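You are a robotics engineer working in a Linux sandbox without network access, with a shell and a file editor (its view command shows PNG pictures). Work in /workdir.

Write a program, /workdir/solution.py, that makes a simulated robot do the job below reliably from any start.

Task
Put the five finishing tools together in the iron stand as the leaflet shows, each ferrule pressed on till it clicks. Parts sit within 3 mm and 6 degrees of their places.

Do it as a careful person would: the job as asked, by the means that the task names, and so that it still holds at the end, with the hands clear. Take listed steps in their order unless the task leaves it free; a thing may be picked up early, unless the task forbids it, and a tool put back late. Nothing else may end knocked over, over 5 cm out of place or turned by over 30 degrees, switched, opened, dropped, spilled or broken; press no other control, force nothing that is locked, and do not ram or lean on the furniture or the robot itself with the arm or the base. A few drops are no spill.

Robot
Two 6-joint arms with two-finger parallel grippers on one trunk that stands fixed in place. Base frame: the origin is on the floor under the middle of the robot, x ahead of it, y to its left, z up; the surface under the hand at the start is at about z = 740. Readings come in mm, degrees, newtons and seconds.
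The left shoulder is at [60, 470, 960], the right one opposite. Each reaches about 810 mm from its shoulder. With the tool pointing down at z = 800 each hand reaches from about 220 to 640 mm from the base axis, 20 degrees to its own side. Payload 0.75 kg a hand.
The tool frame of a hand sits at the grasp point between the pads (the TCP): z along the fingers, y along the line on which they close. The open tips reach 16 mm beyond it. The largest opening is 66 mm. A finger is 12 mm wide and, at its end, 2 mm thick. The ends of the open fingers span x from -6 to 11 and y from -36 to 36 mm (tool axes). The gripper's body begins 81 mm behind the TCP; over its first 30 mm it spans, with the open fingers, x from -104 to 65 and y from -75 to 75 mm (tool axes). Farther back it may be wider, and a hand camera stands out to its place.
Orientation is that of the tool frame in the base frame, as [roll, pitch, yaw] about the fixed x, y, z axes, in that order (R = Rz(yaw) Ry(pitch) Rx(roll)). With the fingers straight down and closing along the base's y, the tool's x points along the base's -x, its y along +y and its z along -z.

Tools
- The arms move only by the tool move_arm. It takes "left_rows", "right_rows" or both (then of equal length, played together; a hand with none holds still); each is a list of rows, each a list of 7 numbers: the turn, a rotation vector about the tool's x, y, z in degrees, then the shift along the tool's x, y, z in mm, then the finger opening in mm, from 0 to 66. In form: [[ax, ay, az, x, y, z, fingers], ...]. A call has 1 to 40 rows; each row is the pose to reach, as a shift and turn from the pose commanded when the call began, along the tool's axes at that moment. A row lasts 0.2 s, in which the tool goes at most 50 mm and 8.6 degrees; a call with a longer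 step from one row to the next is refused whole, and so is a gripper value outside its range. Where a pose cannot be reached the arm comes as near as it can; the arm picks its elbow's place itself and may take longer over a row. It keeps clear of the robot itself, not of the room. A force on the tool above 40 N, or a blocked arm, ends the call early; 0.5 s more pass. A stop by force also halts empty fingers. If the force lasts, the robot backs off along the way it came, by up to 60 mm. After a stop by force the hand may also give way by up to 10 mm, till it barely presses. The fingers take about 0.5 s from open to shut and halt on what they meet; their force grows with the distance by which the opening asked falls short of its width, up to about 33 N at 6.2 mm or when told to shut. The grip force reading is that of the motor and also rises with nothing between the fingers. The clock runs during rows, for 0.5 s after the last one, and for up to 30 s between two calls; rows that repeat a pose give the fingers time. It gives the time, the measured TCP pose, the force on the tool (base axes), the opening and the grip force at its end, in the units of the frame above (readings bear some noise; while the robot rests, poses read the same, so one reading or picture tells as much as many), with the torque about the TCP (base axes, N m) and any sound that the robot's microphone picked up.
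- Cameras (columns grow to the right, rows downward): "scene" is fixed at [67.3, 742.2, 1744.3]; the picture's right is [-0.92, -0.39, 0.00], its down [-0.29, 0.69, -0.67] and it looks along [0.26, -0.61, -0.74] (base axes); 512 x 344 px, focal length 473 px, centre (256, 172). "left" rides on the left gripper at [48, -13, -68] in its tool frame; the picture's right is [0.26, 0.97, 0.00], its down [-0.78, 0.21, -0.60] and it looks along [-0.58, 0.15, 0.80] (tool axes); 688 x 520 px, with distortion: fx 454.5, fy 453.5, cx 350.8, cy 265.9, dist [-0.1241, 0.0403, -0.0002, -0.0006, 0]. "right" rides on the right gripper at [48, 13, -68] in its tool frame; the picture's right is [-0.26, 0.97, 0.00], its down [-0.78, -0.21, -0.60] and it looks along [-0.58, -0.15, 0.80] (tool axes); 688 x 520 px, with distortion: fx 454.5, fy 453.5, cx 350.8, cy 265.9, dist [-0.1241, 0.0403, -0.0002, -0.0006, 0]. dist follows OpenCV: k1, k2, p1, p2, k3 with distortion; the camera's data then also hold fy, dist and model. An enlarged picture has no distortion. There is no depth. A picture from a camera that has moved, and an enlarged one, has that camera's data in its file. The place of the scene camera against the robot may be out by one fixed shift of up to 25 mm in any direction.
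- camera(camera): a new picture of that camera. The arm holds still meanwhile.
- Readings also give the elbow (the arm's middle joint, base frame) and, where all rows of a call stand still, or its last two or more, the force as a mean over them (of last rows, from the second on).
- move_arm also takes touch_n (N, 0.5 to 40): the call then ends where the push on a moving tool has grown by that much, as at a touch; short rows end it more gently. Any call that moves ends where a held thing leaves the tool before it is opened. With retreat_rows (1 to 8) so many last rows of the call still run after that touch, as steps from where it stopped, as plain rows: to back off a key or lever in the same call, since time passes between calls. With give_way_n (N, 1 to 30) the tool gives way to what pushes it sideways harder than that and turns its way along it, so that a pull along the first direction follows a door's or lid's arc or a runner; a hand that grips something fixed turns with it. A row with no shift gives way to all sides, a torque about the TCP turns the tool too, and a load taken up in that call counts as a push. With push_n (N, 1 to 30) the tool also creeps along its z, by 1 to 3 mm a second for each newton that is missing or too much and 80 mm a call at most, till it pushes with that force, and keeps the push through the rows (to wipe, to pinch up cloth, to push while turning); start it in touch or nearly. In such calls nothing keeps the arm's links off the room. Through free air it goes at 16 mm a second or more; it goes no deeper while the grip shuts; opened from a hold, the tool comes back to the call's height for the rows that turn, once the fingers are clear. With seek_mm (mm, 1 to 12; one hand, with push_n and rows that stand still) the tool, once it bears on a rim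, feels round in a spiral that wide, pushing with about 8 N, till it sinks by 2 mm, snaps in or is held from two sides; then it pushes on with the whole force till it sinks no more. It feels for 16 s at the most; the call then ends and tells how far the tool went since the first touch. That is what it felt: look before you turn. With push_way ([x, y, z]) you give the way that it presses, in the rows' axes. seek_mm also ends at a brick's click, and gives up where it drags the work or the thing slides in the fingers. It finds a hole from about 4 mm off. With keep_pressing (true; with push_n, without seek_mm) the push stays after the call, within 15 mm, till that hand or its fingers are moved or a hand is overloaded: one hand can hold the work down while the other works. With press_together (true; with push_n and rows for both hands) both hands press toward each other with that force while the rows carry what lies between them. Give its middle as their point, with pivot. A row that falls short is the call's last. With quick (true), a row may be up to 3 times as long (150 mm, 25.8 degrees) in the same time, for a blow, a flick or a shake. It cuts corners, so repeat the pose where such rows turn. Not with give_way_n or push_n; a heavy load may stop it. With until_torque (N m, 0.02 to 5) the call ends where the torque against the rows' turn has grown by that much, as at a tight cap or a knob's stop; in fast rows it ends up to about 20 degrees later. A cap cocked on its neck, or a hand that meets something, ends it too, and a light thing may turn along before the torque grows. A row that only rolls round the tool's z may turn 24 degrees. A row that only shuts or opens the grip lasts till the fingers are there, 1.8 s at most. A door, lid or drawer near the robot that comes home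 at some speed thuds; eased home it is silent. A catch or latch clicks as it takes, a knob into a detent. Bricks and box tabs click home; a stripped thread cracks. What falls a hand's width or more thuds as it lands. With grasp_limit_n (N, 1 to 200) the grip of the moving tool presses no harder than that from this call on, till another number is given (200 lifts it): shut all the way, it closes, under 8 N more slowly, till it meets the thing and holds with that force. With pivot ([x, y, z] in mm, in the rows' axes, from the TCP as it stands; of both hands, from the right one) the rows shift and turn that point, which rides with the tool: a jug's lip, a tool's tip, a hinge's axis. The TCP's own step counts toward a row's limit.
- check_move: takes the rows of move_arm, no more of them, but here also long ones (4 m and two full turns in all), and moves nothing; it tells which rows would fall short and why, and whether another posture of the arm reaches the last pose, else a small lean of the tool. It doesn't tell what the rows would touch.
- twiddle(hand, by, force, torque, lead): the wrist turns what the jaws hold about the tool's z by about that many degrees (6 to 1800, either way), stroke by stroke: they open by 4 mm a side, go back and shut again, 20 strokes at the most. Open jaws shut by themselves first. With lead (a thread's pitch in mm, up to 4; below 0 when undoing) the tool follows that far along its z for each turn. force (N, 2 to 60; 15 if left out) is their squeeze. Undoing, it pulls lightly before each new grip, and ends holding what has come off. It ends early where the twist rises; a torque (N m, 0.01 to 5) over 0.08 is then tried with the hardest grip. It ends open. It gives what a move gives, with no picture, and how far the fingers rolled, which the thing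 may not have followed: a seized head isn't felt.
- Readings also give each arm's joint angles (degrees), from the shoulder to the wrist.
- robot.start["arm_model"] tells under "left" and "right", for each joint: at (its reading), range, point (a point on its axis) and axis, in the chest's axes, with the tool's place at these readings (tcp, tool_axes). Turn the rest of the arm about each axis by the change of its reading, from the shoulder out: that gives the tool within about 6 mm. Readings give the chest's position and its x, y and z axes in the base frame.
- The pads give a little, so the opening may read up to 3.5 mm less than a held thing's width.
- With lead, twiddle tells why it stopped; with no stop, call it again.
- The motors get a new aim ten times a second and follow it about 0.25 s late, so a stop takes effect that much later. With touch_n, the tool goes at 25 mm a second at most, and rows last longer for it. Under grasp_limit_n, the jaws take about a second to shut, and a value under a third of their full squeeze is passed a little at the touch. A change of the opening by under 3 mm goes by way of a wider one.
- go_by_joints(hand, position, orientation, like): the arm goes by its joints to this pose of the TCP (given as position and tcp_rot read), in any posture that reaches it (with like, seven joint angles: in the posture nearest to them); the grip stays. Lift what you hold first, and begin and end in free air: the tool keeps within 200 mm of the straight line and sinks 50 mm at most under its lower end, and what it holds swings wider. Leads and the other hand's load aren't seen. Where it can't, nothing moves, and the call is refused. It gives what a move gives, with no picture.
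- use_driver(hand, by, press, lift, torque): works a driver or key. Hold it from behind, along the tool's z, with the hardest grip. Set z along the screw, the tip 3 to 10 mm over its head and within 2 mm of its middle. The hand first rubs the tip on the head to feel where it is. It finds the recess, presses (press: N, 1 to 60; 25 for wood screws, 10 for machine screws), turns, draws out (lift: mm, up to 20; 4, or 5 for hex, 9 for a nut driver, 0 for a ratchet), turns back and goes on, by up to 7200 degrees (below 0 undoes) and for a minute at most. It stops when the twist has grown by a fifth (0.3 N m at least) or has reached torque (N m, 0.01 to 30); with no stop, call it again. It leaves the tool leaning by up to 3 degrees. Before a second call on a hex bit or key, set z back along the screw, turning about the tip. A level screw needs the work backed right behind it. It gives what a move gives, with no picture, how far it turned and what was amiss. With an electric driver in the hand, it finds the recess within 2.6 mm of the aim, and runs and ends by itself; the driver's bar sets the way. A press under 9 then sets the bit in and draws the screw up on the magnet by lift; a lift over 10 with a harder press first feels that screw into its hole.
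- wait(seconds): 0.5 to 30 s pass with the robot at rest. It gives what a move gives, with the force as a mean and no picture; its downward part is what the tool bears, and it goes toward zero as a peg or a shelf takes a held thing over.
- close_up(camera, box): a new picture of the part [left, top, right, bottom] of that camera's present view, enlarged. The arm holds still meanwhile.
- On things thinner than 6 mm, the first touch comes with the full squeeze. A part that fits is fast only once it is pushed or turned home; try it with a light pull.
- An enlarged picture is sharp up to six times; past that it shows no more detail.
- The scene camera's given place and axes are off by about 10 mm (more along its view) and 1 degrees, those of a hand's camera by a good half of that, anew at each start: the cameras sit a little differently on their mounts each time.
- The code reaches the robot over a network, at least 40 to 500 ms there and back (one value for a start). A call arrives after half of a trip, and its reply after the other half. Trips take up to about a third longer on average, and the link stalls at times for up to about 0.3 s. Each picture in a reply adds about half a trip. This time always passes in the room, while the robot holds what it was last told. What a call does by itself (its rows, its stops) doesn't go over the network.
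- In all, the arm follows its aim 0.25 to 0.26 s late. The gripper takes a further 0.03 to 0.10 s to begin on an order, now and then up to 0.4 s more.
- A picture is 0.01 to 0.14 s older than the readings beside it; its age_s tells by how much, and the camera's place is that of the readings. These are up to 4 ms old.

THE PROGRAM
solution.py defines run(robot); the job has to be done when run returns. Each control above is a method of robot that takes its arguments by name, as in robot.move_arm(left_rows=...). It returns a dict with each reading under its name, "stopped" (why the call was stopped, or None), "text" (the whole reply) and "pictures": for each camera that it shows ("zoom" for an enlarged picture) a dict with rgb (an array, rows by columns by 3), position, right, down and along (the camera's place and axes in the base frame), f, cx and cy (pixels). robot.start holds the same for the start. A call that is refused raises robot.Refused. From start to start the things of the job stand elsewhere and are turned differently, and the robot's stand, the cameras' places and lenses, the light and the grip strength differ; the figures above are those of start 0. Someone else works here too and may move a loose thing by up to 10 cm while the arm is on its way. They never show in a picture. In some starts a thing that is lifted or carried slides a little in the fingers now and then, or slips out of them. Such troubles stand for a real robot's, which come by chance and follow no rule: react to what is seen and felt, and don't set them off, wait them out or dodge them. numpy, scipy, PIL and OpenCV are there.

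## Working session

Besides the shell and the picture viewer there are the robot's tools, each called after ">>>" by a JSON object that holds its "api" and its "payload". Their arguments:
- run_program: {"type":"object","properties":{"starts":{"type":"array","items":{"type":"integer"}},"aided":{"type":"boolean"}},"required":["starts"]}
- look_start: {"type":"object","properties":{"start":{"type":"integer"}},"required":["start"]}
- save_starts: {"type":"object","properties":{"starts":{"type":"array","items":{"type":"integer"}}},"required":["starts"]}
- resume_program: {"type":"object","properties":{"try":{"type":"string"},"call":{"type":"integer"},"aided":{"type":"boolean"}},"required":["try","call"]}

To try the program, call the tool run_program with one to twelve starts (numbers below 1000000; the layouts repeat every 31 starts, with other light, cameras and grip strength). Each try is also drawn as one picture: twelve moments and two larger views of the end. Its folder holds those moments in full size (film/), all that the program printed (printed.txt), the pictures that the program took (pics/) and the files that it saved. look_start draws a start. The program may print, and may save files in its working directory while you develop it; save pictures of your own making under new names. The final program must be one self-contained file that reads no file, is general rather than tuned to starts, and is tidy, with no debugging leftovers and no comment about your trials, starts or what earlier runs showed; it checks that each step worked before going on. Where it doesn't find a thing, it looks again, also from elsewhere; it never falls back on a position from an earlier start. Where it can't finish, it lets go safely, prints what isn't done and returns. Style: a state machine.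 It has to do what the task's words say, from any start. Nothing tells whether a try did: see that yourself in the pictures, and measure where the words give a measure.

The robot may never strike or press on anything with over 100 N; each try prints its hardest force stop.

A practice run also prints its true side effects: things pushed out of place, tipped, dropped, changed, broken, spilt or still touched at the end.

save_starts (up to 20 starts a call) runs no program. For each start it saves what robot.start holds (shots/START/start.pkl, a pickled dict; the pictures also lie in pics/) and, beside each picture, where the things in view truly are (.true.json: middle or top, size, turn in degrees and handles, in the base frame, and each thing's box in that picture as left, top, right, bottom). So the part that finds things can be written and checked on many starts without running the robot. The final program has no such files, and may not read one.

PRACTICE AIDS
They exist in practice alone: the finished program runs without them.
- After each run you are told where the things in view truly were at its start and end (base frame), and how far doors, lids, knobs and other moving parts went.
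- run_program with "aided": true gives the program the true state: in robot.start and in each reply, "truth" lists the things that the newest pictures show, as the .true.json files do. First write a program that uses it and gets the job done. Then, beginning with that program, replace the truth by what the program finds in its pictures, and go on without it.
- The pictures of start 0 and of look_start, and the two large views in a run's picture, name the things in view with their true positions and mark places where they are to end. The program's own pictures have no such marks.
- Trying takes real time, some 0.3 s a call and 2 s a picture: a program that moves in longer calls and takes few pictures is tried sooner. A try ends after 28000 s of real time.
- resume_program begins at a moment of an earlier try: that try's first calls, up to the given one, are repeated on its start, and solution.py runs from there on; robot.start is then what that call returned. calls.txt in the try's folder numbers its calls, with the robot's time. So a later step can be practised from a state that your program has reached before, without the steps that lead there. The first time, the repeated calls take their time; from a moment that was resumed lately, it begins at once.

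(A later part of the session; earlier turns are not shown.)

```bash
cd /workdir && cat src/e_models.py src/f_belief.py
```

```text
# ---------------------------------------------------------------------------------------------------------------------
# The things. A part's frame has z along its axis, from its lower end as it sits in the stand.
# ---------------------------------------------------------------------------------------------------------------------

TOOLS = [("red", "star"), ("yellow", "ring"), ("green", "bar"), ("blue", "cross"), ("white", "triangle")]
SOCKETS = [-100.0, -50.0, 0.0, 50.0, 100.0]     # along the stand's x, from the label, which is on its -y side
LABEL = np.array([(x, -24, z) for x in range(-115, -80, 4) for z in (12, 14, 19, 24, 26)], float)
STAND_HEIGHT, SOCKET_DEPTH = 34.0, 24.0
HANDLE_LENGTH, TENON_LENGTH, TANG_LENGTH = 90.0, 13.4, 20.0
PINCH = np.array([3.8, 0.0, 12.5])              # where the finger tips bear on a part (tool frame)
HEADINGS = np.arange(60) * 6 * DEG


def polygon(radius, count, first=90):
    return circle(radius, count) @ rz(first * DEG)[:2, :2].T


def stand_shape():
    rings = [level(rectangle(250, 48), 2.8), level(rectangle(250, 48), 33.2), level(rectangle(248.4, 46.4), 34)]
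    shape = Shape().loft(rings, creases=(1,))
    for x in SOCKETS:
        shape.rim(12.4, 32.8, centre=(x, 0))
    return shape.solid(rings[0], level(rectangle(250, 48), 32.5))


def handle_shape():
    shoulder = HANDLE_LENGTH - TENON_LENGTH
    body = [(10.9, 0), (11.8, 0.8), (11.8, 52), (11.3, 60), (10.25, 67), (9.9, 71), (9.9, shoulder)]
    tenon = [(7.5, shoulder), (7.5, HANDLE_LENGTH)]
    shape = Shape().turned(body + tenon, creases=(7,)).rim(3.37, HANDLE_LENGTH)
    return shape.turned_solid(body).turned_solid(tenon)


def ferrule_shape():
    shape = Shape().turned([(9.84, 0), (9.84, 13.5)], creases=(0, 1))
    shape.rim(7.73, 13.5, wall=1).rim(7.73, 0, facing=-1, wall=1)
    for k in range(12):
        shape.solid(*[level(circle(r, 12)[[k - 1, k]], z) for r in (8.0, 9.9) for z in (0, 13.5)])
    return shape


def head_shape(motif, plate, bore=None):
    tang = [(1.1, 0.25), (2.1, 0.85), (2.7, 1.8), (2.95, 2.95), (2.95, TANG_LENGTH)]
    shank = [(6.5, TANG_LENGTH), (6.5, 38.1)]
    root = polygon(6.5, len(plate), heading(plate[0] + plate[1]) / DEG - 180 / len(plate))
    flare = [level(root, 38.1), level(plate, 45), level(plate, 48)]
    face = [level(motif, 48), level(motif, 51.1)]
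    shape = Shape().turned(tang + shank, creases=(4, 5, 6)).loft(flare, creases=(2,)).loft(face, creases=(0, 1))
    if bore:
        shape.rim(bore, 51.1)
    shape.turned_solid(tang).turned_solid(shank).solid(*flare)
    for ends in zip(motif, np.roll(motif, 1, 0)) if len(motif) in (10, 12) else [motif]:
        shape.solid(*[level(np.r_[ends, [[0, 0]]], z) for z in (48, 51.1)])
    return shape


def blunted(outline, cut):
    ends = [outline + cut * unit(np.roll(outline, way, 0) - outline) for way in (1, -1)]
    return np.stack(ends, 1).reshape(-1, 2)


def star_outline(outer, inner):
    return np.stack([polygon(outer, 5), polygon(inner, 5, 126)], 1).reshape(-1, 2)


def cross_outline(length, width):
    arm = np.array([[length, -width], [length, width], [width, width]])
    return np.concatenate([arm @ rz(k * np.pi / 2)[:2, :2].T for k in range(4)])


def finger_rings(side):
    sections = [(-19.4, 18.76, 5.0, 24.5, -35), (-1.08, 8.77, -0.11, 1.74, 15.82)]
    return [level(np.array([[x1, y0], [x1, y1], [x0, y1], [x0, y0]])[::side] * [1, side], z)
            for x0, x1, y0, y1, z in sections]


@lru_cache(64)
def finger_shape(opening):
    """Both fingers, as far as the hand's camera sees them."""
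    shape = Shape()
    for side in (1, -1):
        rings = [ring + [0, side * opening / 2, 0] for ring in finger_rings(side)]
        root = level(rectangle(54, 25) + [2, side * (opening / 2 + 18.5)], -44)
        shape.loft(rings).solid(*rings).solid(rings[0], root, root - 14 * UP)
    shape.edges = shape.edges[shape.edges[:, [2, 5]].min(1) > -22]
    return shape


def finger_points():
    """Points on the +y finger of the shut gripper, each with the room that it needs."""
    base, tip = finger_rings(1)
    points = []
    for z in (15.8, 12, 8, 3, -3, -10, -18, -26, -35, -46, -60):
        a, b, c, d = tip + (base - tip) * (15.82 - max(z, -46)) / 50.82
        ring = np.r_[[a, d], np.linspace(b, c, 3 + int((16 - z) / 24))]
        points.append(np.c_[ring[:, :2], np.full(len(ring), z), np.full(len(ring), 0.05 * (16 - z))])
    return np.concatenate(points)


FINGER = finger_points()
PADS = np.linspace(*[np.linspace(ring[0], ring[3], 3) for ring in finger_rings(1)], 15)[6:].reshape(-1, 3)
SHUT_FINGERS = hull_planes(np.concatenate([ring[1:3] * [1, side, 1] for ring in finger_rings(1) for side in (1, -1)]))
GRIPPER = np.array([(x, y, -89, 16) for x in (-7, 9) for y in range(-65, 66, 13)]
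                   + [(x, y, z, 17) for x, z in ((-100, -122), (-87, -116), (-73, -110)) for y in (-13, 0, 13)]
                   + [(26, 0, -94, 16), (42, 0, -90, 17), (56, 14, -82, 19), (56, -14, -82, 19), (-12, 0, -118, 34),
                      (-48, 0, -115, 23), (-90, 0, -135, 28), (0, 0, -152, 45), (0, 0, -200, 48)], float)


def gripper_balls(opening):
    finger = FINGER + [0, opening / 2, 0, 0]
    return np.r_[finger, finger * [1, -1, 1, 1], GRIPPER]


def resting(shape, R):
    """The pose of a shape that is turned by R and rests on the table, with its middle over the origin."""
    middle = R @ shape.middle
    return pose(R, [-middle[0], -middle[1], TABLE - (shape.corners @ R[2]).min()])


def lying(shape, roll, balance):
    """How a shape comes to rest on its side, given the height of its centre of mass."""
    options = [resting(shape, ry(tilt * DEG) @ rz(roll * DEG)) for tilt in range(70, 91)]
    return min(options, key=lambda T: apply(T, [0, 0, balance])[2])


def tolerance(aside, height, tilt, turn):
    return np.array([aside, aside, height, tilt * DEG, tilt * DEG, turn * DEG])


@dataclass(eq=False)
class Kind:
    name: str
    shape: Shape
    rests: list = ()                # the poses in which it rests on the table, the usual one first
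    fold: int = 1                   # how many turns about its axis look alike; 0 for all


@dataclass(eq=False, kw_only=True)
class Part(Kind):
    grip: float                     # the height at which the fingers take it
    width: float                    # its width there
    grip_tolerance: np.ndarray
    lean_range: np.ndarray          # the angles between the fingers and its axis at which it can be held
    leans: np.ndarray               # those at which it can be fitted
    seat: float                     # the height of its place on its bearer
    depth: float                    # how deep the two engage
    safe_depth: float               # from which depth on it may be let go
    capture: float                  # how far off the middle it still goes in

    def __post_init__(self):
        self.natural_lean = np.arccos(self.rests[0][2, 2])
        self.most_askew = 0.6 if self.natural_lean else 0.35
        self.grasps = self.grasp(*np.meshgrid(self.leans, [0, np.pi], HEADINGS, indexing="ij"))
        self.fouling = np.where(self.fouls(self.grasps, self.width + 0.8), np.inf, 0)

    def grasp(self, lean, roll, around):
        """Tool poses in the part's frame. Rolled by 0 the camera is below the fingers, by pi above them."""
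        tools = spin(2, around) @ spin(1, np.pi - lean) @ spin(2, roll) @ pose(None, -PINCH)
        tools[..., 2, 3] += self.grip - np.clip(self.leans[0] - lean, 0, 0.3) * 17      # steep ones shun a flare
        return tools

    def fouls(self, grasps, opening):
        """Whether the fingers' inner faces would meet the part at an opening."""
        pads = PADS + [0, opening / 2, 0]
        return self.shape.distance(apply(grasps, np.r_[pads, pads * [1, -1, 1]])).min(-1) < 0


def alike(kind, T):
    """The poses that look like T, turned about the part's axis."""
    return T @ spin(2, HEADINGS[::len(HEADINGS) // kind.fold if kind.fold else 1])


def nearest_alike(kind, T, other):
    poses = alike(kind, T)
    return poses[np.trace(inv(other) @ poses, axis1=1, axis2=2).argmax()]


def head_kind(name, fold, rolls, *outlines):
    shape = head_shape(*outlines)
    return Part(name, shape, [lying(shape, roll, 34) for roll in rolls] + [resting(shape, ry(np.pi))], fold,
                grip=29, width=13, grip_tolerance=tolerance(1.1, 0.8, 2.2, 3),
                lean_range=np.array([30, 140]) * DEG, leans=np.arange(63, 92, 7) * DEG,
                seat=HANDLE_LENGTH - TANG_LENGTH, depth=TANG_LENGTH, safe_depth=12, capture=1.3)


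def round_kind(name, shape, **details):
    return Part(name, shape, [resting(shape, np.eye(3)), resting(shape, ry(np.pi / 2))], 0, **details)


STAND = Kind("stand", stand_shape(), [pose(None, (0, 0, TABLE))])
HANDLE = round_kind("handle", handle_shape(), grip=56, width=23.5, grip_tolerance=tolerance(1.6, 2, 3, 4),
                    lean_range=np.array([0, 84]) * DEG, leans=np.arange(0, 81, 8) * DEG,
                    seat=STAND_HEIGHT - SOCKET_DEPTH, depth=SOCKET_DEPTH, safe_depth=14, capture=2.4)
FERRULE = round_kind("ferrule", ferrule_shape(), grip=8.5, width=19.7, grip_tolerance=tolerance(1.1, 1, 2.2, 5),
                     lean_range=np.array([0, 74]) * DEG, leans=np.arange(0, 71, 7) * DEG,
                     seat=HANDLE_LENGTH - TENON_LENGTH, depth=TENON_LENGTH, safe_depth=4, capture=0.75)
HEADS = {kind.name: kind for kind in (
    head_kind("star", 5, [90], star_outline(13, 5.55), blunted(polygon(14.4, 5), 0.7)),
    head_kind("ring", 0, [0], circle(11.7), circle(12.5), 7.0),
    head_kind("bar", 2, [90, 0], rectangle(30, 6.2), rectangle(32, 7.4)),
    head_kind("cross", 4, [0, 45], cross_outline(12, 3), np.delete(cross_outline(13, 3.7), [2, 5, 8, 11], 0)),
    head_kind("triangle", 3, [90], polygon(13.5, 3), blunted(polygon(15.2, 3), 0.8)))}
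TANGS = {name: replace(kind, grip=10.5, width=5.9) for name, kind in HEADS.items()}     # held so, only to move them
# ---------------------------------------------------------------------------------------------------------------------
# The belief: where hands, cameras and things truly are, kept in one Kalman filter
# ---------------------------------------------------------------------------------------------------------------------

def spread(shift, turn):
    """The covariance of a nudge, from its standard deviations in mm and in degrees."""
    return np.diag(np.r_[np.broadcast_to(shift, 3), np.broadcast_to(turn, 3) * DEG] ** 2)


def transport(lever):
    """Turns a nudge about one point into the same nudge about the point that lies so far off."""
    A = np.eye(6)
    A[:3, 3:] = np.cross(lever, np.eye(3))
    return A


def in_axes(R):
    return np.kron(np.eye(2), R)


class Belief:
    def __init__(self):
        self.P = np.zeros((0, 0))
        self.members = []

    def add(self, member, covariance):
        member.block = slice(len(self.P), len(self.P) + len(covariance))
        self.P = np.pad(self.P, (0, len(covariance)))
        self.P[member.block, member.block] = covariance
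        self.members.append(member)

    def remove(self, member):
        self.P = np.delete(np.delete(self.P, member.block, 0), member.block, 1)
        self.members.remove(member)
        start = 0
        for other in self.members:
            other.block = slice(start, start + other.block.stop - other.block.start)
            start = other.block.stop

    def loosen(self, member, covariance):
        self.P[member.block, member.block] += covariance

    def reset(self, member, covariance):
        self.P[member.block] = self.P[:, member.block] = 0
        self.loosen(member, covariance)

    def rows(self, member, J):
        H = np.zeros((len(J), len(self.P)))
        H[:, member.block] = J if member in self.members else 0
        return H

    def update(self, observe, information):
        """An iterated Kalman step. observe() gives what is still unexplained, and its Jacobian."""
        done = np.zeros(len(self.P))
        for _ in range(3):
            rest, H = observe()
            gain = self.P @ H.T @ np.linalg.solve(information @ H @ self.P @ H.T + np.eye(len(H)), information)
            step = gain @ (rest + H @ done) - done
            done += step
            for member in self.members:
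                member.correct(step[member.block])
        self.P -= gain @ H @ self.P
        self.P = (self.P + self.P.T) / 2


class Hand(Arm):
    """An arm with the errors of its readings: joint offsets, local drift, flex, its base and its camera's mount."""

    DRIFT = np.array([0.03, 0.04, 0.05, 0.08, 0.08, 0.08]) * DEG
    DOUBT = np.r_[np.array([1, 1, 1, 3, 3, 3.5]) * DEG, DRIFT, [0.25] * 6, 5, 5, 1.5, 0.6 * DEG, 0.6 * DEG, 0,
                  [6] * 3, [0.6 * DEG] * 3]

    def __init__(self, robot, side, belief):
        super().__init__(robot, side)
        self.belief = belief
        self.offsets, self.drift, self.flex = np.zeros((3, 6))
        self.origin = self.base
        self.lens = Picture(robot.start["pictures"][side])
        self.mount = inv(links(self.base, self.q)[-1]) @ self.lens.given
        self.seen_at = self.q
        self.table_tint = None      # as its camera shows it
        self.finger_views = 0
        self.load = None
        self.hold = 0.0             # the opening at which the load is known to be held
        belief.add(self, np.diag(self.DOUBT ** 2))

    @property
    def slipped(self):
        return bool(self.load) and self.width < 1.8

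    def correct(self, step):
        self.offsets, self.drift = self.offsets + step[:6], self.drift + step[6:12]
        self.flex = self.flex + step[12:18]
        self.origin, self.mount = nudged(self.origin, step[18:24]), nudged(self.mount, step[24:])

    def frames(self, q):
        return links(self.origin, q + self.offsets + self.drift + self.flex * sag(q))

    def tool(self, q=None):
        return self.frames(self.q if q is None else q)[-1]

    def joints(self, T):
        """The readings at which the tool truly has a pose."""
        q = joints_for(self.origin, T) - self.offsets - self.drift
        return q - self.flex * sag(q)

    def tool_rows(self, point):
        """How the errors nudge the tool about a point."""
        J = self.motion(point)
        return self.belief.rows(self, np.c_[J, J, J * sag(self.q), transport(point - self.origin[:3, 3]), J * 0])

    def motion(self, point):
        """How each joint nudges the tool about a point."""
        frames = self.frames(self.q)
        return transport(point - frames[-1][:3, 3]) @ jacobian(frames)

    def camera(self):
        return self.tool() @ self.mount

    def camera_rows(self, point):
        J = transport(point - self.camera()[:3, 3]) @ in_axes(self.tool()[:3, :3])
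        return self.tool_rows(point) + self.belief.rows(self, np.c_[np.zeros((6, 24)), J])

    def note_view(self):
        """The drift holds only near the posture in which it was seen."""
        keep = 0.98 * np.exp(-norm(self.q - self.seen_at) / (25 * DEG))
        self.seen_at, self.drift = self.q, self.drift * keep
        rows = slice(self.block.start + 6, self.block.start + 12)
        self.belief.P[rows] *= keep
        self.belief.P[:, rows] *= keep
        fresh = self.DOUBT ** 2 * 0.006 ** 2 * (1 - keep)
        fresh[6:12] = self.DRIFT ** 2 * (1 - keep ** 2)
        self.belief.loosen(self, np.diag(fresh))


class Thing:
    """Something on the table, in the stand or, with a holder, in a hand. Its pose is then in the tool's frame."""

    def __init__(self, kind, T, colour=None):
        self.kind, self.local, self.colour = kind, T, colour
        self.hits = self.misses = 0         # how often pictures showed it, and how often they have not since
        self.likeness = {}                  # the evidence for each motif of a head, or each colour of a handle
        self.close_looks = self.relays = self.troubles = 0
        self.failed_grips = []              # the tool poses at which it could not be taken where it is now
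        self.source = T                     # how it lay when it was last taken from the table
        self.clicked = False
        self.holder = None
        self.fitted = False
        self.block = slice(0, 0)            # its place in the belief

    @property
    def name(self):
        return f"{self.colour or ''} {self.kind.name}".strip()

    @property
    def certain(self):
        return self.hits > 1 and (self.close_looks > 0 or self.kind.name not in HEADS)

    @property
    def lead(self):
        """By how much more a head looks like its kind than like any other."""
        return max(self.likeness[self.kind] - sorted(self.likeness.values())[-2], 0)

    @property
    def loose(self):
        return not (self.holder or self.fitted or self.kind is STAND)

    @property
    def pose(self):
        return self.holder.tool() @ self.local if self.holder else self.local

    @property
    def middle(self):
        return apply(self.pose, self.kind.shape.middle)

    @property
    def freedom(self):
        """The covariance of how it may give by about a mm."""
        if self.holder:
            lever = transport(self.local[:3, 3] - PINCH)
            return lever @ spread((1, 0.3, 1), (1.5, 3.5, 1.5)) @ lever.T
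        if self.fitted:
            return spread((0.3, 0.3, 0.25), (0.15, 0.15, 3))
        if self.kind is STAND:
            return spread((1, 1, 0.005), (0.002, 0.002, 0.5))
        if abs(self.local[2, 2]) > 0.97:
            return spread((1, 1, 0.01), (0.02, 0.02, 4))
        if self.kind.name not in HEADS:
            return spread((1, 1, 0.03), (0.1, 0.1, 2.5))
        return spread((1, 1, 0.3), (1.5, 1.5, 2.5))

    def swung(self, count, step):
        """Its poses when turned by up to so many steps of degrees about the line on which its holder closes."""
        swings = spin(1, np.arange(-count, count + 1) * step * DEG, PINCH) @ pose(None, -PINCH)
        return self.holder.tool() @ swings @ self.local if self.holder else ()

    def rolled(self):
        """Its poses that look different when it is turned about its own axis."""
        period = 2 * np.pi / (self.kind.fold or len(HEADINGS))
        return self.pose @ spin(2, wrap(HEADINGS[1:round(period / HEADINGS[1])], period))

    def caught(self):
        """Its pose after sliding along its axis to where it is as narrow as the fingers now are."""
        pad = np.array([(self.holder.width / 2 + 1.2, 0, apply(inv(self.local), PINCH)[2] + z) for z in (-4, 4)])
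        free = [slide for slide in range(-40, 41) if self.kind.shape.distance(pad + slide * UP).min() > 0]
        return self.pose @ pose(None, -min(free, key=abs, default=0) * UP)

    def shifted_from(self, local):
        """Whether it lies much otherwise in the fingers than it did."""
        return norm(gap(local, self.local)[3:]) > 9 * DEG or norm(apply(inv(local) - inv(self.local), PINCH)) > 7

    def correct(self, step):
        axis = self.local[:3, 2]
        idle = axis * (axis @ step[3:]) * (self.kind.fold == 0)       # a round thing's spin cannot be seen
        self.local = nudged(self.local, step - np.r_[0, 0, 0, idle])

    def rows(self, belief):
        """How the errors nudge it."""
        if not self.holder:
            return belief.rows(self, np.eye(6))
        return self.holder.tool_rows(self.pose[:3, 3]) + belief.rows(self, in_axes(self.holder.tool()[:3, :3]))
```

```bash
cd /workdir && cat src/g_fit.py
```

```text
# ---------------------------------------------------------------------------------------------------------------------
# Laying shapes onto pictures
# ---------------------------------------------------------------------------------------------------------------------

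class Shot:
    """A picture from a hand's camera, with the things that may show in it and the blocks that may hide them."""

    def __init__(self, hand, data, things, blocks):
        self.hand, self.q, self.things, self.blocks = hand, hand.q, things, blocks
        self.picture = Picture(data)
        self.fingers = Thing(Kind("fingers", finger_shape(round(hand.width, 1))), np.eye(4))
        self.fingers.holder = hand
        self.fields, self.fits = {}, {}
        tint = tints(self.picture.rgb)
        first = hand.table_tint is None
        hand.table_tint = table_tint(tint, TABLE_TINT if first else hand.table_tint, 0.1 if first else 0.035)
        tint -= hand.table_tint.astype(np.float32)
        self.paints = paints(tint)
        self.brass = self.painted("yellow") & brassy(tint)

    def settle(self):
        """Takes the camera and the things from the belief as it now is."""
        self.camera = self.hand.camera()
        self.eye, self.to_camera = self.camera[:3, 3], inv(self.camera)
        self.poses = {thing: thing.pose for thing in [self.fingers, *self.things, *self.blocks]}

    def shed(self):
        """Frees the memory that only fitting needs."""
        self.picture, self.fields = Picture(self.picture.data), {}
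        return self

    def pixels(self, points):
        return self.picture.project(apply(self.to_camera, points))

    def in_view(self, points):
        local = apply(self.to_camera, points)
        return (local[..., 2] > 0.6 * norm(local)) & self.picture.inside(self.picture.project(local))

    def may_show(self, thing):
        middle, radius = apply(self.to_camera @ self.poses[thing], thing.kind.shape.middle), thing.kind.shape.radius
        border = -(radius + 15) * self.picture.focal[0] / max(middle[2] - radius, 1)
        return middle[2] + radius > 0.6 * norm(middle) and self.picture.inside(self.picture.project(middle), border)

    def plainly_shows(self, thing):
        corners = apply(thing.pose, thing.kind.shape.corners)
        return self.in_view(corners).all() and self.hidden(corners, self.screens(thing, thing.pose)).mean() < 0.25

    def painted(self, *names):
        return np.isin(self.paints, [PAINTS.index(name) for name in names])

    def shares(self, pixels):
        """How much of each paint there is at some pixels."""
        counts = np.bincount(sample(self.paints, pixels, cv2.INTER_NEAREST), minlength=len(PAINTS))
        return dict(zip(PAINTS, counts / max(len(pixels), 1)))

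    def on_level(self, pixels, height):
        """Where the rays through pixels meet a level at a height over the table."""
        rays = self.picture.rays(pixels) @ self.camera[:3, :3].T
        return self.eye + rays * (TABLE + height - self.eye[2]) / np.minimum(rays[..., 2:], -0.05)

    def scale(self, point):
        """Pixels to the mm."""
        return self.picture.focal[0] / max(apply(self.to_camera, point)[2], 40)

    def screens(self, thing, T):
        """The others that may hide some of a thing at a pose."""
        def cone(shape, place):
            sight = apply(place, shape.middle) - self.eye
            return unit(sight), np.arcsin(min((shape.radius + 4) / norm(sight), 1)) * 1.1

        axis, angle = cone(thing.kind.shape, T)
        cones = {other: cone(other.kind.shape, place) for other, place in self.poses.items() if other is not thing}
        return [other for other, (way, width) in cones.items() if way @ axis > np.cos(min(angle + width, np.pi))]

    def hidden(self, points, screens):
        hidden = np.zeros(len(points), bool)
        for other in screens:
            into = inv(self.poses[other])
            grow = 0.7 if other is self.fingers else 0.3
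            hidden |= other.kind.shape.hides(apply(into, self.eye), apply(into, points), grow)
        return hidden

    def outline(self, shape, T, screens, level=0):
        """The edge points of a shape that show: in the base frame, in the picture, and their normals there."""
        points, pixels, normals = self.picture.halved(level).outline(shape, self.to_camera @ T, 3)
        points = apply(T, points)
        shown = ~self.hidden(points, screens)
        return points[shown], pixels[shown], normals[shown]

    def silhouette(self, thing, grow=0):
        """A mask of the picture where a thing is."""
        mask = np.zeros(self.picture.rgb.shape[:2], np.uint8)
        for piece in [thing.kind.shape.corners] if thing.kind is FERRULE else thing.kind.shape.pieces:
            corners = apply(self.to_camera @ thing.pose, piece)
            if len(corners) == 8:
                corners = np.concatenate([np.linspace(corners, other, 7) for other in corners]).reshape(-1, 3)
            corners = corners[corners[:, 2] > 0.55 * norm(corners)]
            if len(corners) > 2:
                hull = cv2.convexHull(np.round(self.picture.project(corners)).astype(np.int32))
                cv2.fillConvexPoly(mask, hull, 1)
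                cv2.polylines(mask, [hull], True, 1, 2 * grow + 1)
        return mask.view(bool)

    def field(self, level):
        if level not in self.fields:
            self.fields[level] = cv2.GaussianBlur(edge_field(self.picture.halved(level).tone), (0, 0), 0.9)
        return self.fields[level]

    def motion(self, T, points, normals, level=0):
        """How far nudges of a thing at T move its points along directions in the picture."""
        local = apply(self.to_camera, points)
        picture = self.picture.halved(level)
        gradient = np.c_[normals, -(normals * local[:, :2]).sum(1) / local[:, 2]] * picture.focal[0] / local[:, 2:]
        gradient *= 1 + 2 * picture.dist[0] * (local[:, :2] ** 2).sum(1, keepdims=True) / local[:, 2:] ** 2 * 0.7
        gradient = gradient @ self.camera[:3, :3].T
        return np.c_[gradient, np.cross(points - T[:3, 3], gradient)]

    def roughly(self, shape, T):
        """How well a shape lies on the picture's edges, at the best of some shifts by a few mm."""
        level = int(np.clip(np.log2(self.scale(T[:3, 3]) / 0.65), 0, 3))
        _, pixels, normals = self.picture.halved(level).outline(shape, self.to_camera @ T, 2.5, exact=False)
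        shifts = np.array(list(itertools.product(range(-4, 5), repeat=2)))
        field = sample(self.field(level), pixels + shifts[:, None])
        return (field * doubled(normals)).sum((1, 2)).max() / (len(pixels) + 8)

    def misfit(self, shape, T, instead=None):
        """The share of a shape's area in which the picture shows brass beyond it or no brass in it."""
        thing = Thing(Kind("trial", shape), T)
        own = self.silhouette(thing)
        near = cv2.dilate(own.view(np.uint8), np.ones((int(7 * self.scale(T[:3, 3])),) * 2)).view(bool)
        for other in set(self.screens(thing, T)) - {instead}:
            near &= ~self.silhouette(other, 1)
        wrong = np.where(own, self.painted("table"), self.painted("yellow")) & near
        return cv2.erode(wrong.view(np.uint8), np.ones((2, 2))).sum() / max((own & near).sum(), 1)

    def search(self, kind, T, doubt, screens, count):
        """The few likeliest poses near T, by trying all shifts of a few bent outlines; and the picture level used."""
        shape = kind.shape
        points, pixels, normals = self.outline(shape, T, screens)
        if len(points) < 10:
            return [], 0
        moves = np.stack([self.motion(T, points, normals * 0 + way) for way in np.eye(2)], 1)
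        shift = moves.mean(0)
        blur = shift @ doubt @ shift.T
        root = np.linalg.cholesky(doubt)
        _, sizes, modes = np.linalg.svd(np.einsum("px,pxn->pn", normals, moves - shift) @ root, full_matrices=False)
        sizes /= np.sqrt(len(points))
        wide = np.sqrt(np.linalg.eigvalsh(blur)[-1])
        coarsest = np.log2(self.scale(points.mean(0)) * min(shape.radius, 22) / 14)
        level = int(np.clip(min(np.log2(max(wide / 4, sizes[0])), coarsest), 0, 3))
        if max(wide, sizes[0]) < 1.2 * 2 ** level:
            return [T], level

        reach = int(min(3 * wide / 2 ** level, 90)) + 2
        field = np.pad(self.field(level), ((reach, reach), (reach, reach), (0, 0)))
        offsets = np.stack(np.meshgrid(*[np.arange(-reach, reach + 1)] * 2), -1) * 2 ** level
        penalty = 0.008 * (offsets @ np.linalg.inv(blur + np.eye(2)) * offsets).sum(-1)
        some = slice(None, None, len(points) // 90 + 1)
        local, ways = apply(inv(T), points[some]), doubled(normals[some])
        steps = [min(int(size / 2 ** level / 1.1), most) for size, most in zip(sizes, (6, 2, 1))]
        picture, found = self.picture.halved(level), []
        for amounts in itertools.product(*[np.arange(-k, k + 1) * 2.6 / (k + 0.5) for k in steps]):
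            if norm(amounts) < 2.7:
                bend = root @ (np.array(amounts) @ modes[:3])
                bent = nudged(T, bend - doubt @ shift.T @ np.linalg.solve(blur, shift @ bend))
                spots = picture.project(apply(self.to_camera @ bent, local))
                score = -penalty - 0.008 * norm(amounts) ** 2
                for (x, y), way in zip(np.clip(np.round(spots), 0, picture.size - 1).astype(int), ways / len(ways)):
                    score += field[y:y + 2 * reach + 1, x:x + 2 * reach + 1] @ way
                offset = offsets.reshape(-1, 2)[score.argmax()]
                sight = spots.mean(0) + [[0, 0], offset / 2 ** level]
                swing = pose(turn_onto(*picture.rays(sight)))
                found.append((score.max(), self.camera @ swing @ self.to_camera @ bent))
        return [place for _, place in sorted(found, key=lambda option: -option[0])[:count]], level

    def fit(self, thing, doubt, count=1, pinned=False, instead=None):
        """The best fit of a thing within a doubt about its pose, or None where too little of it would show.
        Pinned, its place in the picture is about right even though the camera's is in doubt."""
        kind, T = thing.kind, thing.pose
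        screens = lambda place: [other for other in self.screens(thing, place) if other is not instead]
        sight = unit(thing.middle - self.eye)
        across = np.c_[np.linalg.svd(sight[None])[2][1:], np.zeros((2, 3))] @ transport(thing.middle - T[:3, 3])
        if pinned:
            doubt = np.linalg.inv(np.linalg.inv(doubt) + across.T @ across / 3.5 ** 2)
        starts, level = self.search(kind, T, doubt, screens(T), count)
        fits = [Fit(self, kind, T, doubt, start, screens(start), level) for start in starts]
        return max((fit for fit in fits if fit.count), key=lambda fit: fit.agreement, default=None)


class Fit:
    """A shape laid onto a picture's edges: its pose, how well the edges agree with it and what they tell."""

    def __init__(self, shot, kind, expected, doubt, T, screens, coarse):
        self.kind, self.expected, self.count, self.agreement = kind, expected, 0, 0.0
        scale = shot.scale(apply(T, kind.shape.middle))
        prior = np.linalg.inv(doubt)
        finer = [(level, blur) for level in range(coarse, -1, -1) for blur in (1.3, 0.9)]
        for level, blur in [(coarse, 2.6), (coarse, 1.8), *finer]:
            blur += 0.05 * scale / 2 ** level
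            points, pixels, normals = shot.outline(kind.shape, T, screens, level)
            if len(points) < 8:
                return
            offsets, strengths = shot.picture.halved(level).edge_candidates(pixels, normals, int(2.5 * blur) + 2)
            best = (np.log(strengths + 1e-3) - offsets ** 2 / (4 * blur ** 2)).argmax(1)
            rest, strength = offsets[np.arange(len(best)), best], strengths[np.arange(len(best)), best]
            weights = np.clip((strength - 1.3) / 3, 0, 1) / (1 + (rest / blur) ** 2 / 2) ** 2
            J = np.c_[shot.motion(T, points, normals, level), np.ones(len(points))]     # last: all edges seem fatter
            if kind.fold == 0:
                J[:, 3:6] -= np.outer(J[:, 3:6] @ T[:3, 2], T[:3, 2])
            weighted = J.T * weights * min(1, 60 / len(points)) / (0.5 * blur) ** 2
            H, g = weighted @ J, weighted @ rest
            share = H[:6, 6] / (H[6, 6] + 1 / 0.35 ** 2)
            H, g = H[:6, :6] - np.outer(share, H[6, :6]), g[:6] - share * g[6]
            step = np.linalg.solve(H + prior, g + prior @ gap(T, expected))
            T = nudged(T, step)
        self.pose, self.count, self.agreement = T, len(points), weights.mean()
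        self.shown = len(points) / len(shot.outline(kind.shape, T, [])[0].tolist() or [0])
        self.whole = self.shown * shot.in_view(apply(T, kind.shape.corners)).mean()
        self.shares = shot.shares(pixels - normals * max(1.2 * scale, 2))
        self.seen = shot.to_camera @ T
        self.beyond = np.linalg.solve(H + 1e-3 * prior, g - H @ step)       # what the edges alone would add
        floor = spread(0.02 + 3e-4 * norm(T[:3, 3] - shot.eye), 0.05)
        self.information = np.linalg.solve(np.eye(6) + H @ floor, H)

    @property
    def telling(self):
        """Whether enough of the shape would show to judge by."""
        return self.count >= 25 and self.shown >= 0.2

    @property
    def good(self):
        return self.telling and self.agreement > (0.5 if self.shown > 0.4 else 0.6)

    @property
    def in_place(self):
        """Whether a part's grip has stayed about where it was expected, and its outline is not a finger's."""
        return norm(apply(self.pose - self.expected, self.kind.grip * UP)) < 6 and self.shares["dark"] < 0.6

    def observer(self, hand, thing):
        def observe():
            T = thing.pose
            return gap(T, hand.camera() @ self.seen) + self.beyond, relative_rows(hand, thing)
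        return observe

    def surprise(self, hand, thing, slack=0.0):
        """The squared distance of the fit from the belief, in standard deviations."""
        rest, H = self.observer(hand, thing)()
        doubt = H @ hand.belief.P @ H.T + slack
        return rest @ np.linalg.solve(np.eye(6) + self.information @ doubt, self.information @ rest)


def relative_rows(hand, thing):
    """How the errors nudge a thing as seen from a hand's camera."""
    return thing.rows(hand.belief) - hand.camera_rows(thing.pose[:3, 3])


def relative_doubt(hand, thing):
    H = relative_rows(hand, thing)
    return H @ hand.belief.P @ H.T


def slack_of(thing):
    """A thing's freedom in the base's axes."""
    A = in_axes(thing.holder.tool()[:3, :3]) if thing.holder else np.eye(6)
    return A @ thing.freedom @ A.T
```

```bash
cd /workdir && cat src/h_find.py
```

```text
# ---------------------------------------------------------------------------------------------------------------------
# Finding things that are not known yet
# ---------------------------------------------------------------------------------------------------------------------

COLOURS = [colour for colour, _ in TOOLS]
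MAP_CORNER, MAP_SIZE = np.array([60.0, -480.0]), (780, 1100)      # 1 mm cells, rows along x
LEVELS = np.array([9, 14, 19, 24, 29, 35, 55, 77, 87, 91, 101, 119, 132, 200])
PLATFORM = 175                                                      # the robot's own platform reaches to this x
BACK = 570                                                          # up to this x no leaflet stands
WORK_AREA = np.array([[175, -400], [800, 540]])
ANYWHERE = spread((60, 60, 0), (0, 0, 10))                          # the doubt about a thing that is seen anew


def opened(mask, rows, columns=None):
    return cv2.morphologyEx(mask.view(np.uint8), cv2.MORPH_OPEN, np.ones((rows, columns or rows))).view(bool)


def closed(mask, size):
    return cv2.morphologyEx(mask.view(np.uint8), cv2.MORPH_CLOSE, np.ones((size, size))).view(bool)


def signed_distance(mask):
    outside, inside = (cv2.distanceTransform(side.astype(np.uint8), cv2.DIST_L2, 5) for side in (~mask, mask))
    return np.minimum(outside, 500) - np.clip(inside - 1, 0, 500)


def in_work_area(points):
    return ((points[..., :2] > WORK_AREA[0]) & (points[..., :2] < WORK_AREA[1])).all(-1)


def explained(shot, grow):
    """The mask of the fingers and of all known things."""
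    return np.any([shot.silhouette(thing, grow) for thing in [shot.fingers, *shot.things] if shot.may_show(thing)], 0)


def rings(shot, height, radii, mask, least):
    """The centres of level rings of some radii at a height, the clearest first."""
    corners = shot.on_level(shot.picture.size * np.array([[0, 0], [0, 1], [1, 0], [1, 1]]), height)[:, :2]
    low, high = np.maximum(corners.min(0), WORK_AREA[0]), np.minimum(corners.max(0), WORK_AREA[1])
    if (high - low).min() < 30:
        return []
    x, y = np.meshgrid(*map(np.arange, low, high))
    points = np.dstack([x, y, x * 0 + TABLE + height])
    pixels = shot.pixels(points)
    valid = shot.in_view(points) & (sample(mask.view(np.uint8), pixels) > 0)
    field = edge_field(sample(shot.picture.halved(0).tone, pixels)) * valid[..., None]
    offsets = np.stack(np.meshgrid(*[np.arange(-15.0, 16)] * 2), -1).reshape(-1, 2)
    band = sum(np.exp(-(norm(offsets) - radius) ** 2 / 1.2) for radius in radii)
    kernel = (doubled(unit(offsets)) * (band / band.sum())[:, None]).reshape(31, 31, 2)
    score = sum(cv2.filter2D(field[..., k].astype(np.float32), -1, kernel[..., k]) for k in (0, 1))
    peaks = (score > least) & (score == cv2.dilate(score, np.ones((13, 13))))
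    return points[peaks][np.argsort(-score[peaks])[:8]]


def blobs(shot, mask, least, most):
    """The patches of a mask whose area lies between two values (square mm), each as its pixels."""
    count, labels, stats, _ = cv2.connectedComponentsWithStats(closed(mask, 5).view(np.uint8))
    for k in np.flatnonzero(stats[1:, cv2.CC_STAT_AREA] > least) + 1:
        pixels = np.argwhere(labels == k)[:, ::-1]
        middle = shot.on_level(pixels.mean(0), 10)
        if least < len(pixels) / shot.scale(middle) ** 2 < most and in_work_area(middle):
            yield pixels


def best_fit(fits):
    return max(filter(None, fits), key=lambda fit: fit.agreement, default=None)


def try_poses(shot, kind, poses, give, count=2, instead=None):
    """The best fit of a kind from a few of many rough poses; give is how far off they may be, in mm."""
    scored = [(shot.roughly(kind.shape, T), k) for k, T in enumerate(poses)] if len(poses) > count else None
    chosen = [poses[k] for _, k in sorted(scored, reverse=True)[:count]] if scored else poses
    things = [Thing(kind, T) for T in chosen]
    return best_fit(shot.fit(thing, relative_doubt(shot.hand, thing) + thing.freedom * give ** 2 + spread(0.1, 0.1),
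                             pinned=True, instead=instead) for thing in things)


def find_stand(shot):
    holes = rings(shot, STAND_HEIGHT - 1, [12.4], ~explained(shot, 2), 0.4)
    pairs = [(a, b) for a, b in itertools.combinations(holes, 2) if abs(norm(b - a) - 50) < 5]
    poses = [pose(rz(heading(b - a)), (*a[:2], TABLE)) @ pose(None, (-x, 0, 0))
             for a, b in pairs[:3] for x in SOCKETS[:-1]]
    fit = try_poses(shot, STAND, poses, 3, 3)
    if fit and fit.agreement > 0.6 and fit.shown > 0.55 and fit.shares["dark"] > 0.6:
        beyond = apply(fit.pose, [(x, y, STAND_HEIGHT) for x in (-150, 150) for y in (-15, 0, 15)])
        ends = [end[shot.in_view(end) & ~shot.hidden(end, [shot.fingers])] for end in (beyond[:3], beyond[3:])]
        rims = apply(fit.pose, [(x, 0, STAND_HEIGHT) for x in (-120, 120)])
        if any(len(end) > 1 and shot.shares(shot.pixels(end))["dark"] == 0 and shot.in_view(rim)
               and shot.shares(shot.pixels(rim[None]))["dark"] for end, rim in zip(ends, rims)):
            yield fit


def lacquers(fit):
    return {colour: fit.shares[colour] * (0.5 if colour == "white" else 1) for colour in COLOURS}


def find_standing_handles(shot):
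    wood = cv2.dilate((shot.painted("wood") & ~explained(shot, 2)).view(np.uint8), np.ones((7, 7))).view(bool)
    for top in rings(shot, HANDLE_LENGTH, [7.5, 3.4], wood, 0.3) if wood.any() else ():
        fit = try_poses(shot, HANDLE, [pose(None, (*top[:2], TABLE))], 1.5)
        if fit and fit.agreement > 0.58 and fit.whole > 0.5 and max(lacquers(fit).values()) > 0.13:
            yield fit


def steel(fit):
    return sum(fit.shares[name] for name in ("white", "table", "dark", "other")) > 0.85 and fit.shares["white"] > 0.12


def on_bare_table(shot, fit, share):
    """Whether the table shows round so much of a fit."""
    around = apply(fit.pose, fit.kind.shape.middle) + level(circle(fit.kind.shape.radius + 4), 0)
    around = around[shot.in_view(around) & ~shot.hidden(around, shot.poses)]
    return shot.shares(shot.pixels(around))["table"] > share


def find_standing_ferrules(shot):
    for top in rings(shot, 13.5, [9.85, 7.7], ~explained(shot, 2), 0.27):
        fit = try_poses(shot, FERRULE, [pose(None, (*top[:2], TABLE))], 1.5)
        if fit and fit.agreement > 0.55 and fit.whole > 0.7 and steel(fit) and on_bare_table(shot, fit, 0.4):
            yield fit


def placed(shot, pixels, rests, shape, step):
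    """Each of some rests, turned every so many degrees and set where a patch of the picture shows."""
    turned = [spin(2, turn) @ rest for rest in rests for turn in np.arange(0, 360, step) * DEG]
    spots = [shot.on_level((pixels.min(0) + pixels.max(0) + 2 * pixels.mean(0)) / 4, apply(T, shape.middle)[2] - TABLE)
             for T in turned]
    return [shifted(T, (*spot[:2], 0)) for T, spot in zip(turned, spots)]


def find_heads(shot, kinds, leaning):
    masks = shot.painted("yellow", "wood"), shot.painted("yellow"), shot.brass
    for pixels in (patch for mask in masks for patch in blobs(shot, mask & ~explained(shot, 2), 170, 1700)):
        around = cv2.convexHull(pixels)[:, 0] * 1.3 - 0.3 * pixels.mean(0)
        if shot.shares(around)["table"] < 0.2 or shot.shares(pixels)["yellow"] < 0.15:
            continue
        fits = [try_poses(shot, kind, placed(shot, pixels, kind.rests, kind.shape, 15), 3, 1 + (kind.fold == 0))
                for kind in kinds]
        if leaning and max((fit.agreement for fit in fits if fit), default=0) < 0.6:
            for kind in leaning:
                rolls = np.arange(0, 360 / kind.fold, 30) * DEG if kind.fold else [0]
                tilts = np.arange(30, 131, 20) * DEG
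                rests = [resting(kind.shape, ry(tilt) @ rz(roll)) for tilt in tilts for roll in rolls]
                fits.append(try_poses(shot, kind, placed(shot, pixels, rests, kind.shape, 20), 6, 4))
        fit = best_fit(fits)
        if fit and fit.agreement > 0.55 and fit.whole > 0.7 and fit.shares["yellow"] + fit.shares["wood"] > 0.5:
            if shot.misfit(fit.kind.shape, fit.pose) < 0.14:
                yield fit


def best_guise(shot, head, kind):
    """How a head looks most like one of a kind: in one of that kind's rests or, less likely, in any other roll."""
    T, doubt = head.pose, relative_doubt(shot.hand, head) + spread(1.2, 4)
    rolls = sorted([T, *Thing(kind, T).rolled()[1::2]], key=lambda roll: -shot.roughly(kind.shape, roll))
    fits = [(shot.fit(Thing(kind, roll), doubt, instead=head), False) for roll in rolls[:2 - head.loose]]
    for rest in spin(2, heading(T[:3, 2])) @ kind.rests[:-1] if head.loose else ():
        if abs(rest[2, 2] - T[2, 2]) < 0.3:
            shank = apply(rest, 30 * UP)
            rest = shifted(rest, shot.on_level(shot.pixels(apply(T, 30 * UP)), shank[2] - TABLE) - shank)
            fits.append((try_poses(shot, kind, [nearest_alike(kind, rest, T)], 1, instead=head), True))
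    guises = [SimpleNamespace(fit=fit, at_rest=at_rest,
                              likeness=fit.agreement - 2 * shot.misfit(kind.shape, fit.pose, head) + 0.1 * at_rest)
              for fit, at_rest in fits if fit]
    return max(guises, key=lambda guise: guise.likeness, default=None)


def find_lying_handles(shot, colours):
    for colour in colours:
        for pixels in blobs(shot, shot.painted(colour, "wood") & ~explained(shot, 2), 700, 3500):
            fit = try_poses(shot, HANDLE, placed(shot, pixels, HANDLE.rests[1:], HANDLE.shape, 8), 3)
            if fit and fit.agreement > 0.6 and fit.whole > 0.6 and fit.shares[colour] > 0.4:
                yield fit


def find_lying_ferrules(shot):
    for pixels in blobs(shot, shot.painted("white", "dark", "other") & ~explained(shot, 2), 50, 700):
        fit = try_poses(shot, FERRULE, placed(shot, pixels, FERRULE.rests[1:], FERRULE.shape, 20)[:9], 3, 3)
        if fit and fit.agreement > 0.55 and fit.whole > 0.7 and steel(fit) and on_bare_table(shot, fit, 0.5):
            yield fit


def base_line(paper, x, y):
    """How far ahead the leaflets' common base line is at each y: the line that most of their front lies on."""
    front, along = x[paper.argmax(0)][paper.any(0)], y[paper.any(0)]
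    support, start, slope = max((np.exp(-((front - start - slope * along) / 4) ** 2).sum(), start, slope)
                                for slope in np.arange(-0.3, 0.31, 0.005) for start in range(530, 760, 2))
    return start + slope * y - 4 if support > 70 else y * 0 + BACK


class Chart:
    """What else stands on the table, carved from pictures: low clutter, and the leaflets and the wall at the back."""

    def __init__(self, shots=()):
        self.clutter = np.full(MAP_SIZE, 101, np.uint8)
        paper = np.broadcast_to(np.arange(MAP_SIZE[0])[:, None] + MAP_CORNER[0] > BACK, MAP_SIZE)
        if shots:
            self.clutter, paper = self.carve(shots)
        self.clutter[:int(PLATFORM - MAP_CORNER[0])] = 101
        self.wall = signed_distance(paper)
        self.bulky = opened(self.clutter > 0, 19)
        self.blocks = []
        tall = opened((self.clutter > 20) & ~paper, 25).view(np.uint8)
        for outline in cv2.findContours(tall, cv2.RETR_EXTERNAL, cv2.CHAIN_APPROX_SIMPLE)[0]:
            middle, sizes, turn = cv2.minAreaRect(outline)
            if 0.8 * np.prod(sizes) < cv2.contourArea(outline) < 15000:
                corners = cv2.boxPoints((middle, np.subtract(sizes, 5), turn))[:, ::-1] + MAP_CORNER
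                shape = Shape().solid(level(corners, TABLE), level(corners, TABLE + 25))
                self.blocks.append(Thing(Kind("block", shape), np.eye(4)))

    def clear(self, thing):
        """Small clutter where a known thing lies is that thing itself, or its shadow."""
        near = np.zeros(MAP_SIZE, np.uint8)
        cv2.circle(near, np.rint(thing.middle[:2] - MAP_CORNER).astype(int)[::-1], 30, 1, -1)
        self.clutter[near.view(bool) & ~self.bulky] = 0

    @staticmethod
    def carve(shots):
        views = []
        for shot in shots:
            shot.hand.q, q = shot.q, shot.hand.q
            shot.settle()
            table = opened(shot.painted("table"), 3)
            marks = np.where(table, 1, np.where(shot.painted("white"), 6, 2)) * ~explained(shot, 4)
            views.append((shot, marks.astype(np.uint8)))
            shot.hand.q = q

        def marks_at(points):
            result = np.zeros(len(points), np.uint8)
            for shot, marks in views:
                some = np.flatnonzero(shot.in_view(points))
                result[some] |= sample(marks, shot.pixels(points[some]), cv2.INTER_NEAREST)
            return result

        cells = np.stack(np.mgrid[0.5:MAP_SIZE[0]:2, 0.5:MAP_SIZE[1]:2], -1) + MAP_CORNER
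        ground = marks_at(level(cells.reshape(-1, 2), TABLE + 2)).reshape(cells.shape[:2])
        solid = opened(ground % 4 == 2, 3)
        heights = np.zeros(solid.shape, np.uint8)
        for top in LEVELS[LEVELS < 30]:
            heights[solid] = top
            solid[solid] = marks_at(level(cells[solid], TABLE + top)) % 2 == 0
        paper = Chart.leaflets(ground, cells[:, 0, 0], cells[0, :, 1])
        return [layer.repeat(2, 0).repeat(2, 1) for layer in (heights, paper)]

    @staticmethod
    def leaflets(ground, x, y):
        """The cells under the leaflets and the wall: all behind the base line where no table is to be seen."""
        white = opened(closed(ground == 6, 3), 5, 21) & (np.cumsum(ground % 2, 0) > 20) & (x[:, None] > 520)
        line = base_line(white, x, y)
        table = closed(opened(ground % 2 == 1, 3), 31)
        before = (x[:, None] > line - 200) & (x[:, None] < line)
        elsewhere = ((ground > 0) & before).sum(0) > 4 * (table & before).sum(0) + 20       # past the table's end
        paper = opened((x[:, None] > line + 100 * elsewhere) & (white | ~table), 5, 11)
        return np.logical_or.accumulate(paper, 0)


# ---------------------------------------------------------------------------------------------------------------------
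# The world: all that the pictures have told
# ---------------------------------------------------------------------------------------------------------------------

class World:
    def __init__(self, robot):
        self.belief = Belief()
        self.hands = [Hand(robot, side, self.belief) for side in SHOULDERS]
        self.things = []
        self.label_evidence = 0.0
        self.chart = Chart()

    def all(self, kind, colour=None):
        return [thing for thing in self.things if thing.kind is kind and colour in (None, thing.colour)]

    @property
    def stand(self):
        return next(iter(self.all(STAND)), None)

    @property
    def stand_known(self):
        return self.stand is not None and self.label_evidence > 1.5

    def forget(self, thing):
        self.things.remove(thing)
        self.belief.remove(thing)
        self.label_evidence *= thing.kind is not STAND

    def put(self, thing, T, give, holder=None, fitted=False):
        """Notes that a thing has been taken up, set down or fitted, at a pose that may be off by so much freedom."""
        thing.holder, thing.fitted = holder, fitted
        thing.local = inv(holder.tool()) @ T if holder else T
        thing.misses, thing.failed_grips = 0, []
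        self.belief.reset(thing, thing.freedom * give ** 2)

    def draw_chart(self, shots):
        self.chart = Chart(shots)
        for thing in self.things:
            self.chart.clear(thing)

    def anchor(self):
        """From now on the stand counts as the fixed point, and all else is in doubt against it."""
        self.belief.update(lambda: (np.zeros(6), self.stand.rows(self.belief)), np.linalg.inv(spread(0.02, 0.01)))

    def digest(self, hand, data):
        """Brings the belief up to date with a picture."""
        shot = Shot(hand, data, self.things, self.chart.blocks)
        hand.note_view()
        shot.settle()
        if hand.finger_views < 3 and not hand.load:
            hand.finger_views += bool(self.track(shot, shot.fingers))
        order = sorted(self.things, key=lambda thing: (thing.misses, thing.hits < 2, -thing.kind.shape.radius))
        shot.fits = {thing: self.track(shot, thing) for thing in order if shot.may_show(thing)}
        for thing in order:
            if thing.misses >= min(thing.hits, 2) and thing.loose:
                self.forget(thing)
        shot.settle()
        if shot.fits.get(self.stand):
            self.read_label(shot)
        return shot

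    def track(self, shot, thing):
        """Finds a known thing in a picture where it was, or else near it if it fits clearly better there."""
        doubt = 2 * relative_doubt(shot.hand, thing) + spread(0.15, 0.15)
        fit = shot.fit(thing, doubt + slack_of(thing) * 0.3 ** 2, 2)
        if thing is shot.hand.load or thing.fitted and fit and fit.shown > 0.6 and fit.count > 150:
            fit = self.follow_turn(shot, thing, fit, doubt)
        if not fit or not fit.telling:
            return None
        for give in () if thing is shot.fingers else (3.5, 7) if thing.holder else (3.5,):
            wider = None if fit.good else shot.fit(thing, doubt + slack_of(thing) * give ** 2, 2)
            if wider and wider.good and wider.agreement > fit.agreement + 0.1:
                fit = wider
        if fit.good or thing.holder and fit.agreement > 0.4:
            self.absorb(shot, thing, fit)
            return fit
        covered = thing.loose and thing.hits > 1 and fit.shares["table"] < 0.3
        plain = fit.whole > (0.3 if thing.holder else 0.6) and fit.count > 50
        thing.misses += plain and fit.agreement < 0.42 and not covered
        return None

    def follow_turn(self, shot, part, fit, doubt):
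        """Where a part fits poorly, tries it swung a little between the fingers, then rolled, then swung far."""
        stages = [(0.82, part.swung(2, 4.2), 0.6, 0.04), (0.5, part.rolled(), 1.5, 0.14),
                  (0.5, part.swung(16, 10.5), 1.5, 0.14)]
        for enough, poses, give, gain in stages:
            agreement = max(fit.agreement if fit and fit.telling else 0, 0.42)
            if agreement < enough:
                wider = doubt + slack_of(part) * give ** 2
                fits = [shot.fit(Thing(part.kind, T), wider, 2, instead=part) for T in poses]
                best = best_fit(other for other in fits if other and other.telling and other.in_place)
                if best and best.agreement > agreement + gain:
                    fit, part.local = best, part.local @ inv(part.pose) @ best.expected
                    self.belief.loosen(part, part.freedom * give ** 2)
        return fit

    def absorb(self, shot, thing, fit):
        """Updates the belief by a fit. What is too surprising is put down to the thing having given."""
        gives = [0, 0.2, 0.5, 1.2, 3, 7] if thing in self.things else [0]
        surprises = [fit.surprise(shot.hand, thing, slack_of(thing) * give ** 2) for give in gives]
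        k = next(k for k, surprise in enumerate(surprises) if surprise < max(18, surprises[-1] + 10))
        if gives[k]:
            self.belief.loosen(thing, thing.freedom * gives[k] ** 2)
        self.belief.update(fit.observer(shot.hand, thing), fit.information / max(surprises[k] / 12, 1))
        thing.hits, thing.misses = thing.hits + 1, 0
        if thing.loose:
            self.keep_on_table(thing)
        if thing.kind is HANDLE:
            thing.likeness = {colour: thing.likeness.get(colour, 0) + share for colour, share in lacquers(fit).items()}
            thing.colour = max(thing.likeness, key=thing.likeness.get)
        shot.settle()

    def keep_on_table(self, part):
        """No part reaches into the table."""
        corners = part.kind.shape.corners
        for _ in range(2):
            lowest = corners[(corners @ part.pose[2, :3]).argmin()]
            sunk = lambda: TABLE - apply(part.pose, lowest)[2:]
            rows = lambda: transport(part.pose[:3, :3] @ lowest)[2:3] @ part.rows(self.belief)
            if sunk() > 1:
                self.belief.update(lambda: (sunk(), rows()), np.eye(1) / 0.6 ** 2)

    def read_label(self, shot):
        """Turns the stand's frame so that the label is where it belongs."""
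        stand = self.stand
        for sign, T in ((1, stand.pose), (-1, stand.pose @ spin(2, np.pi))):
            points = apply(T, LABEL)
            facing = -unit(shot.eye - points.mean(0)) @ T[:3, 1]
            points = points[shot.in_view(points) & ~shot.hidden(points, shot.screens(stand, T))]
            if facing * shot.scale(T[:3, 3]) > 0.35 and len(points) > 15:
                light = sample(shot.picture.tone, shot.pixels(points)).mean(-1)
                beside = apply(T, LABEL + [44, 0, 0])
                beside = beside[shot.in_view(beside) & ~shot.hidden(beside, shot.screens(stand, T))]
                if len(beside) > 10:
                    contrast = np.median(light) - np.median(sample(shot.picture.tone, shot.pixels(beside)).mean(-1))
                    self.label_evidence += sign * np.clip(contrast / 25 - 1, -1, 1)
        if self.label_evidence < 0:
            stand.local, self.label_evidence = stand.local @ spin(2, np.pi), -self.label_evidence

    def identify(self, shot, head):
        """Weighs which motif a head bears and takes the likeliest. What looks like none of them is no head."""
        T = head.pose
        if shot.hidden(apply(T, level(circle(10, 12), 48)), shot.screens(head, T)).mean() > 0.3:
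            return
        guises = {kind: best_guise(shot, head, kind) for kind in HEADS.values()}
        if not all(guise and guise.fit.shown > 0.45 for guise in guises.values()):
            return
        if max(guise.fit.agreement for guise in guises.values()) < 0.45:
            if not head.close_looks and head.loose:
                self.forget(head)
            return
        for kind, guise in guises.items():
            head.likeness[kind] = head.likeness.get(kind, 0) + guise.likeness * min(shot.scale(head.middle), 6)
        head.close_looks += 1
        best = max(guises, key=lambda kind: head.likeness[kind] - min(self.claim(kind, head), 1.2 * head.close_looks))
        guise, tracked = guises[best], shot.fits[head].agreement if shot.fits.get(head) else 0.45
        if best is not head.kind or guise.fit.agreement > tracked + (-0.03 if guise.at_rest else 0.05):
            head.kind, head.local = best, head.local @ inv(T) @ guise.fit.expected
            if guise.at_rest:
                self.belief.reset(head, head.freedom + ANYWHERE)
            else:
                self.belief.loosen(head, spread(1.2, 4))
            self.absorb(shot, head, guise.fit)

    def claim(self, kind, head):
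        """How much it speaks against a motif for a head that another one seems to bear it."""
        return max((other.lead / 2 for other in self.all(kind) if other.close_looks and other is not head), default=0)

    def discover(self, shot, thorough=False):
        """Adds what a picture shows beyond the known things."""
        colours = [colour for colour in COLOURS if not self.all(HANDLE, colour)]
        heads = [kind for kind in HEADS.values() if not self.all(kind)]
        finders = [find_stand(shot) if not self.stand else (), find_standing_handles(shot),
                   find_lying_handles(shot, colours) if thorough else (),
                   find_heads(shot, HEADS.values(), heads if thorough else []), find_standing_ferrules(shot),
                   find_lying_ferrules(shot) if thorough and len(self.all(FERRULE)) < 5 else ()]
        for fit in itertools.chain(*finders):
            thing = Thing(fit.kind, fit.expected)
            if all(norm(other.middle - thing.middle) > 9 for other in self.things):
                self.things.append(thing)
                self.belief.add(thing, thing.freedom * 5 ** 2 + ANYWHERE)
                self.absorb(shot, thing, fit)
                self.chart.clear(thing)
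```

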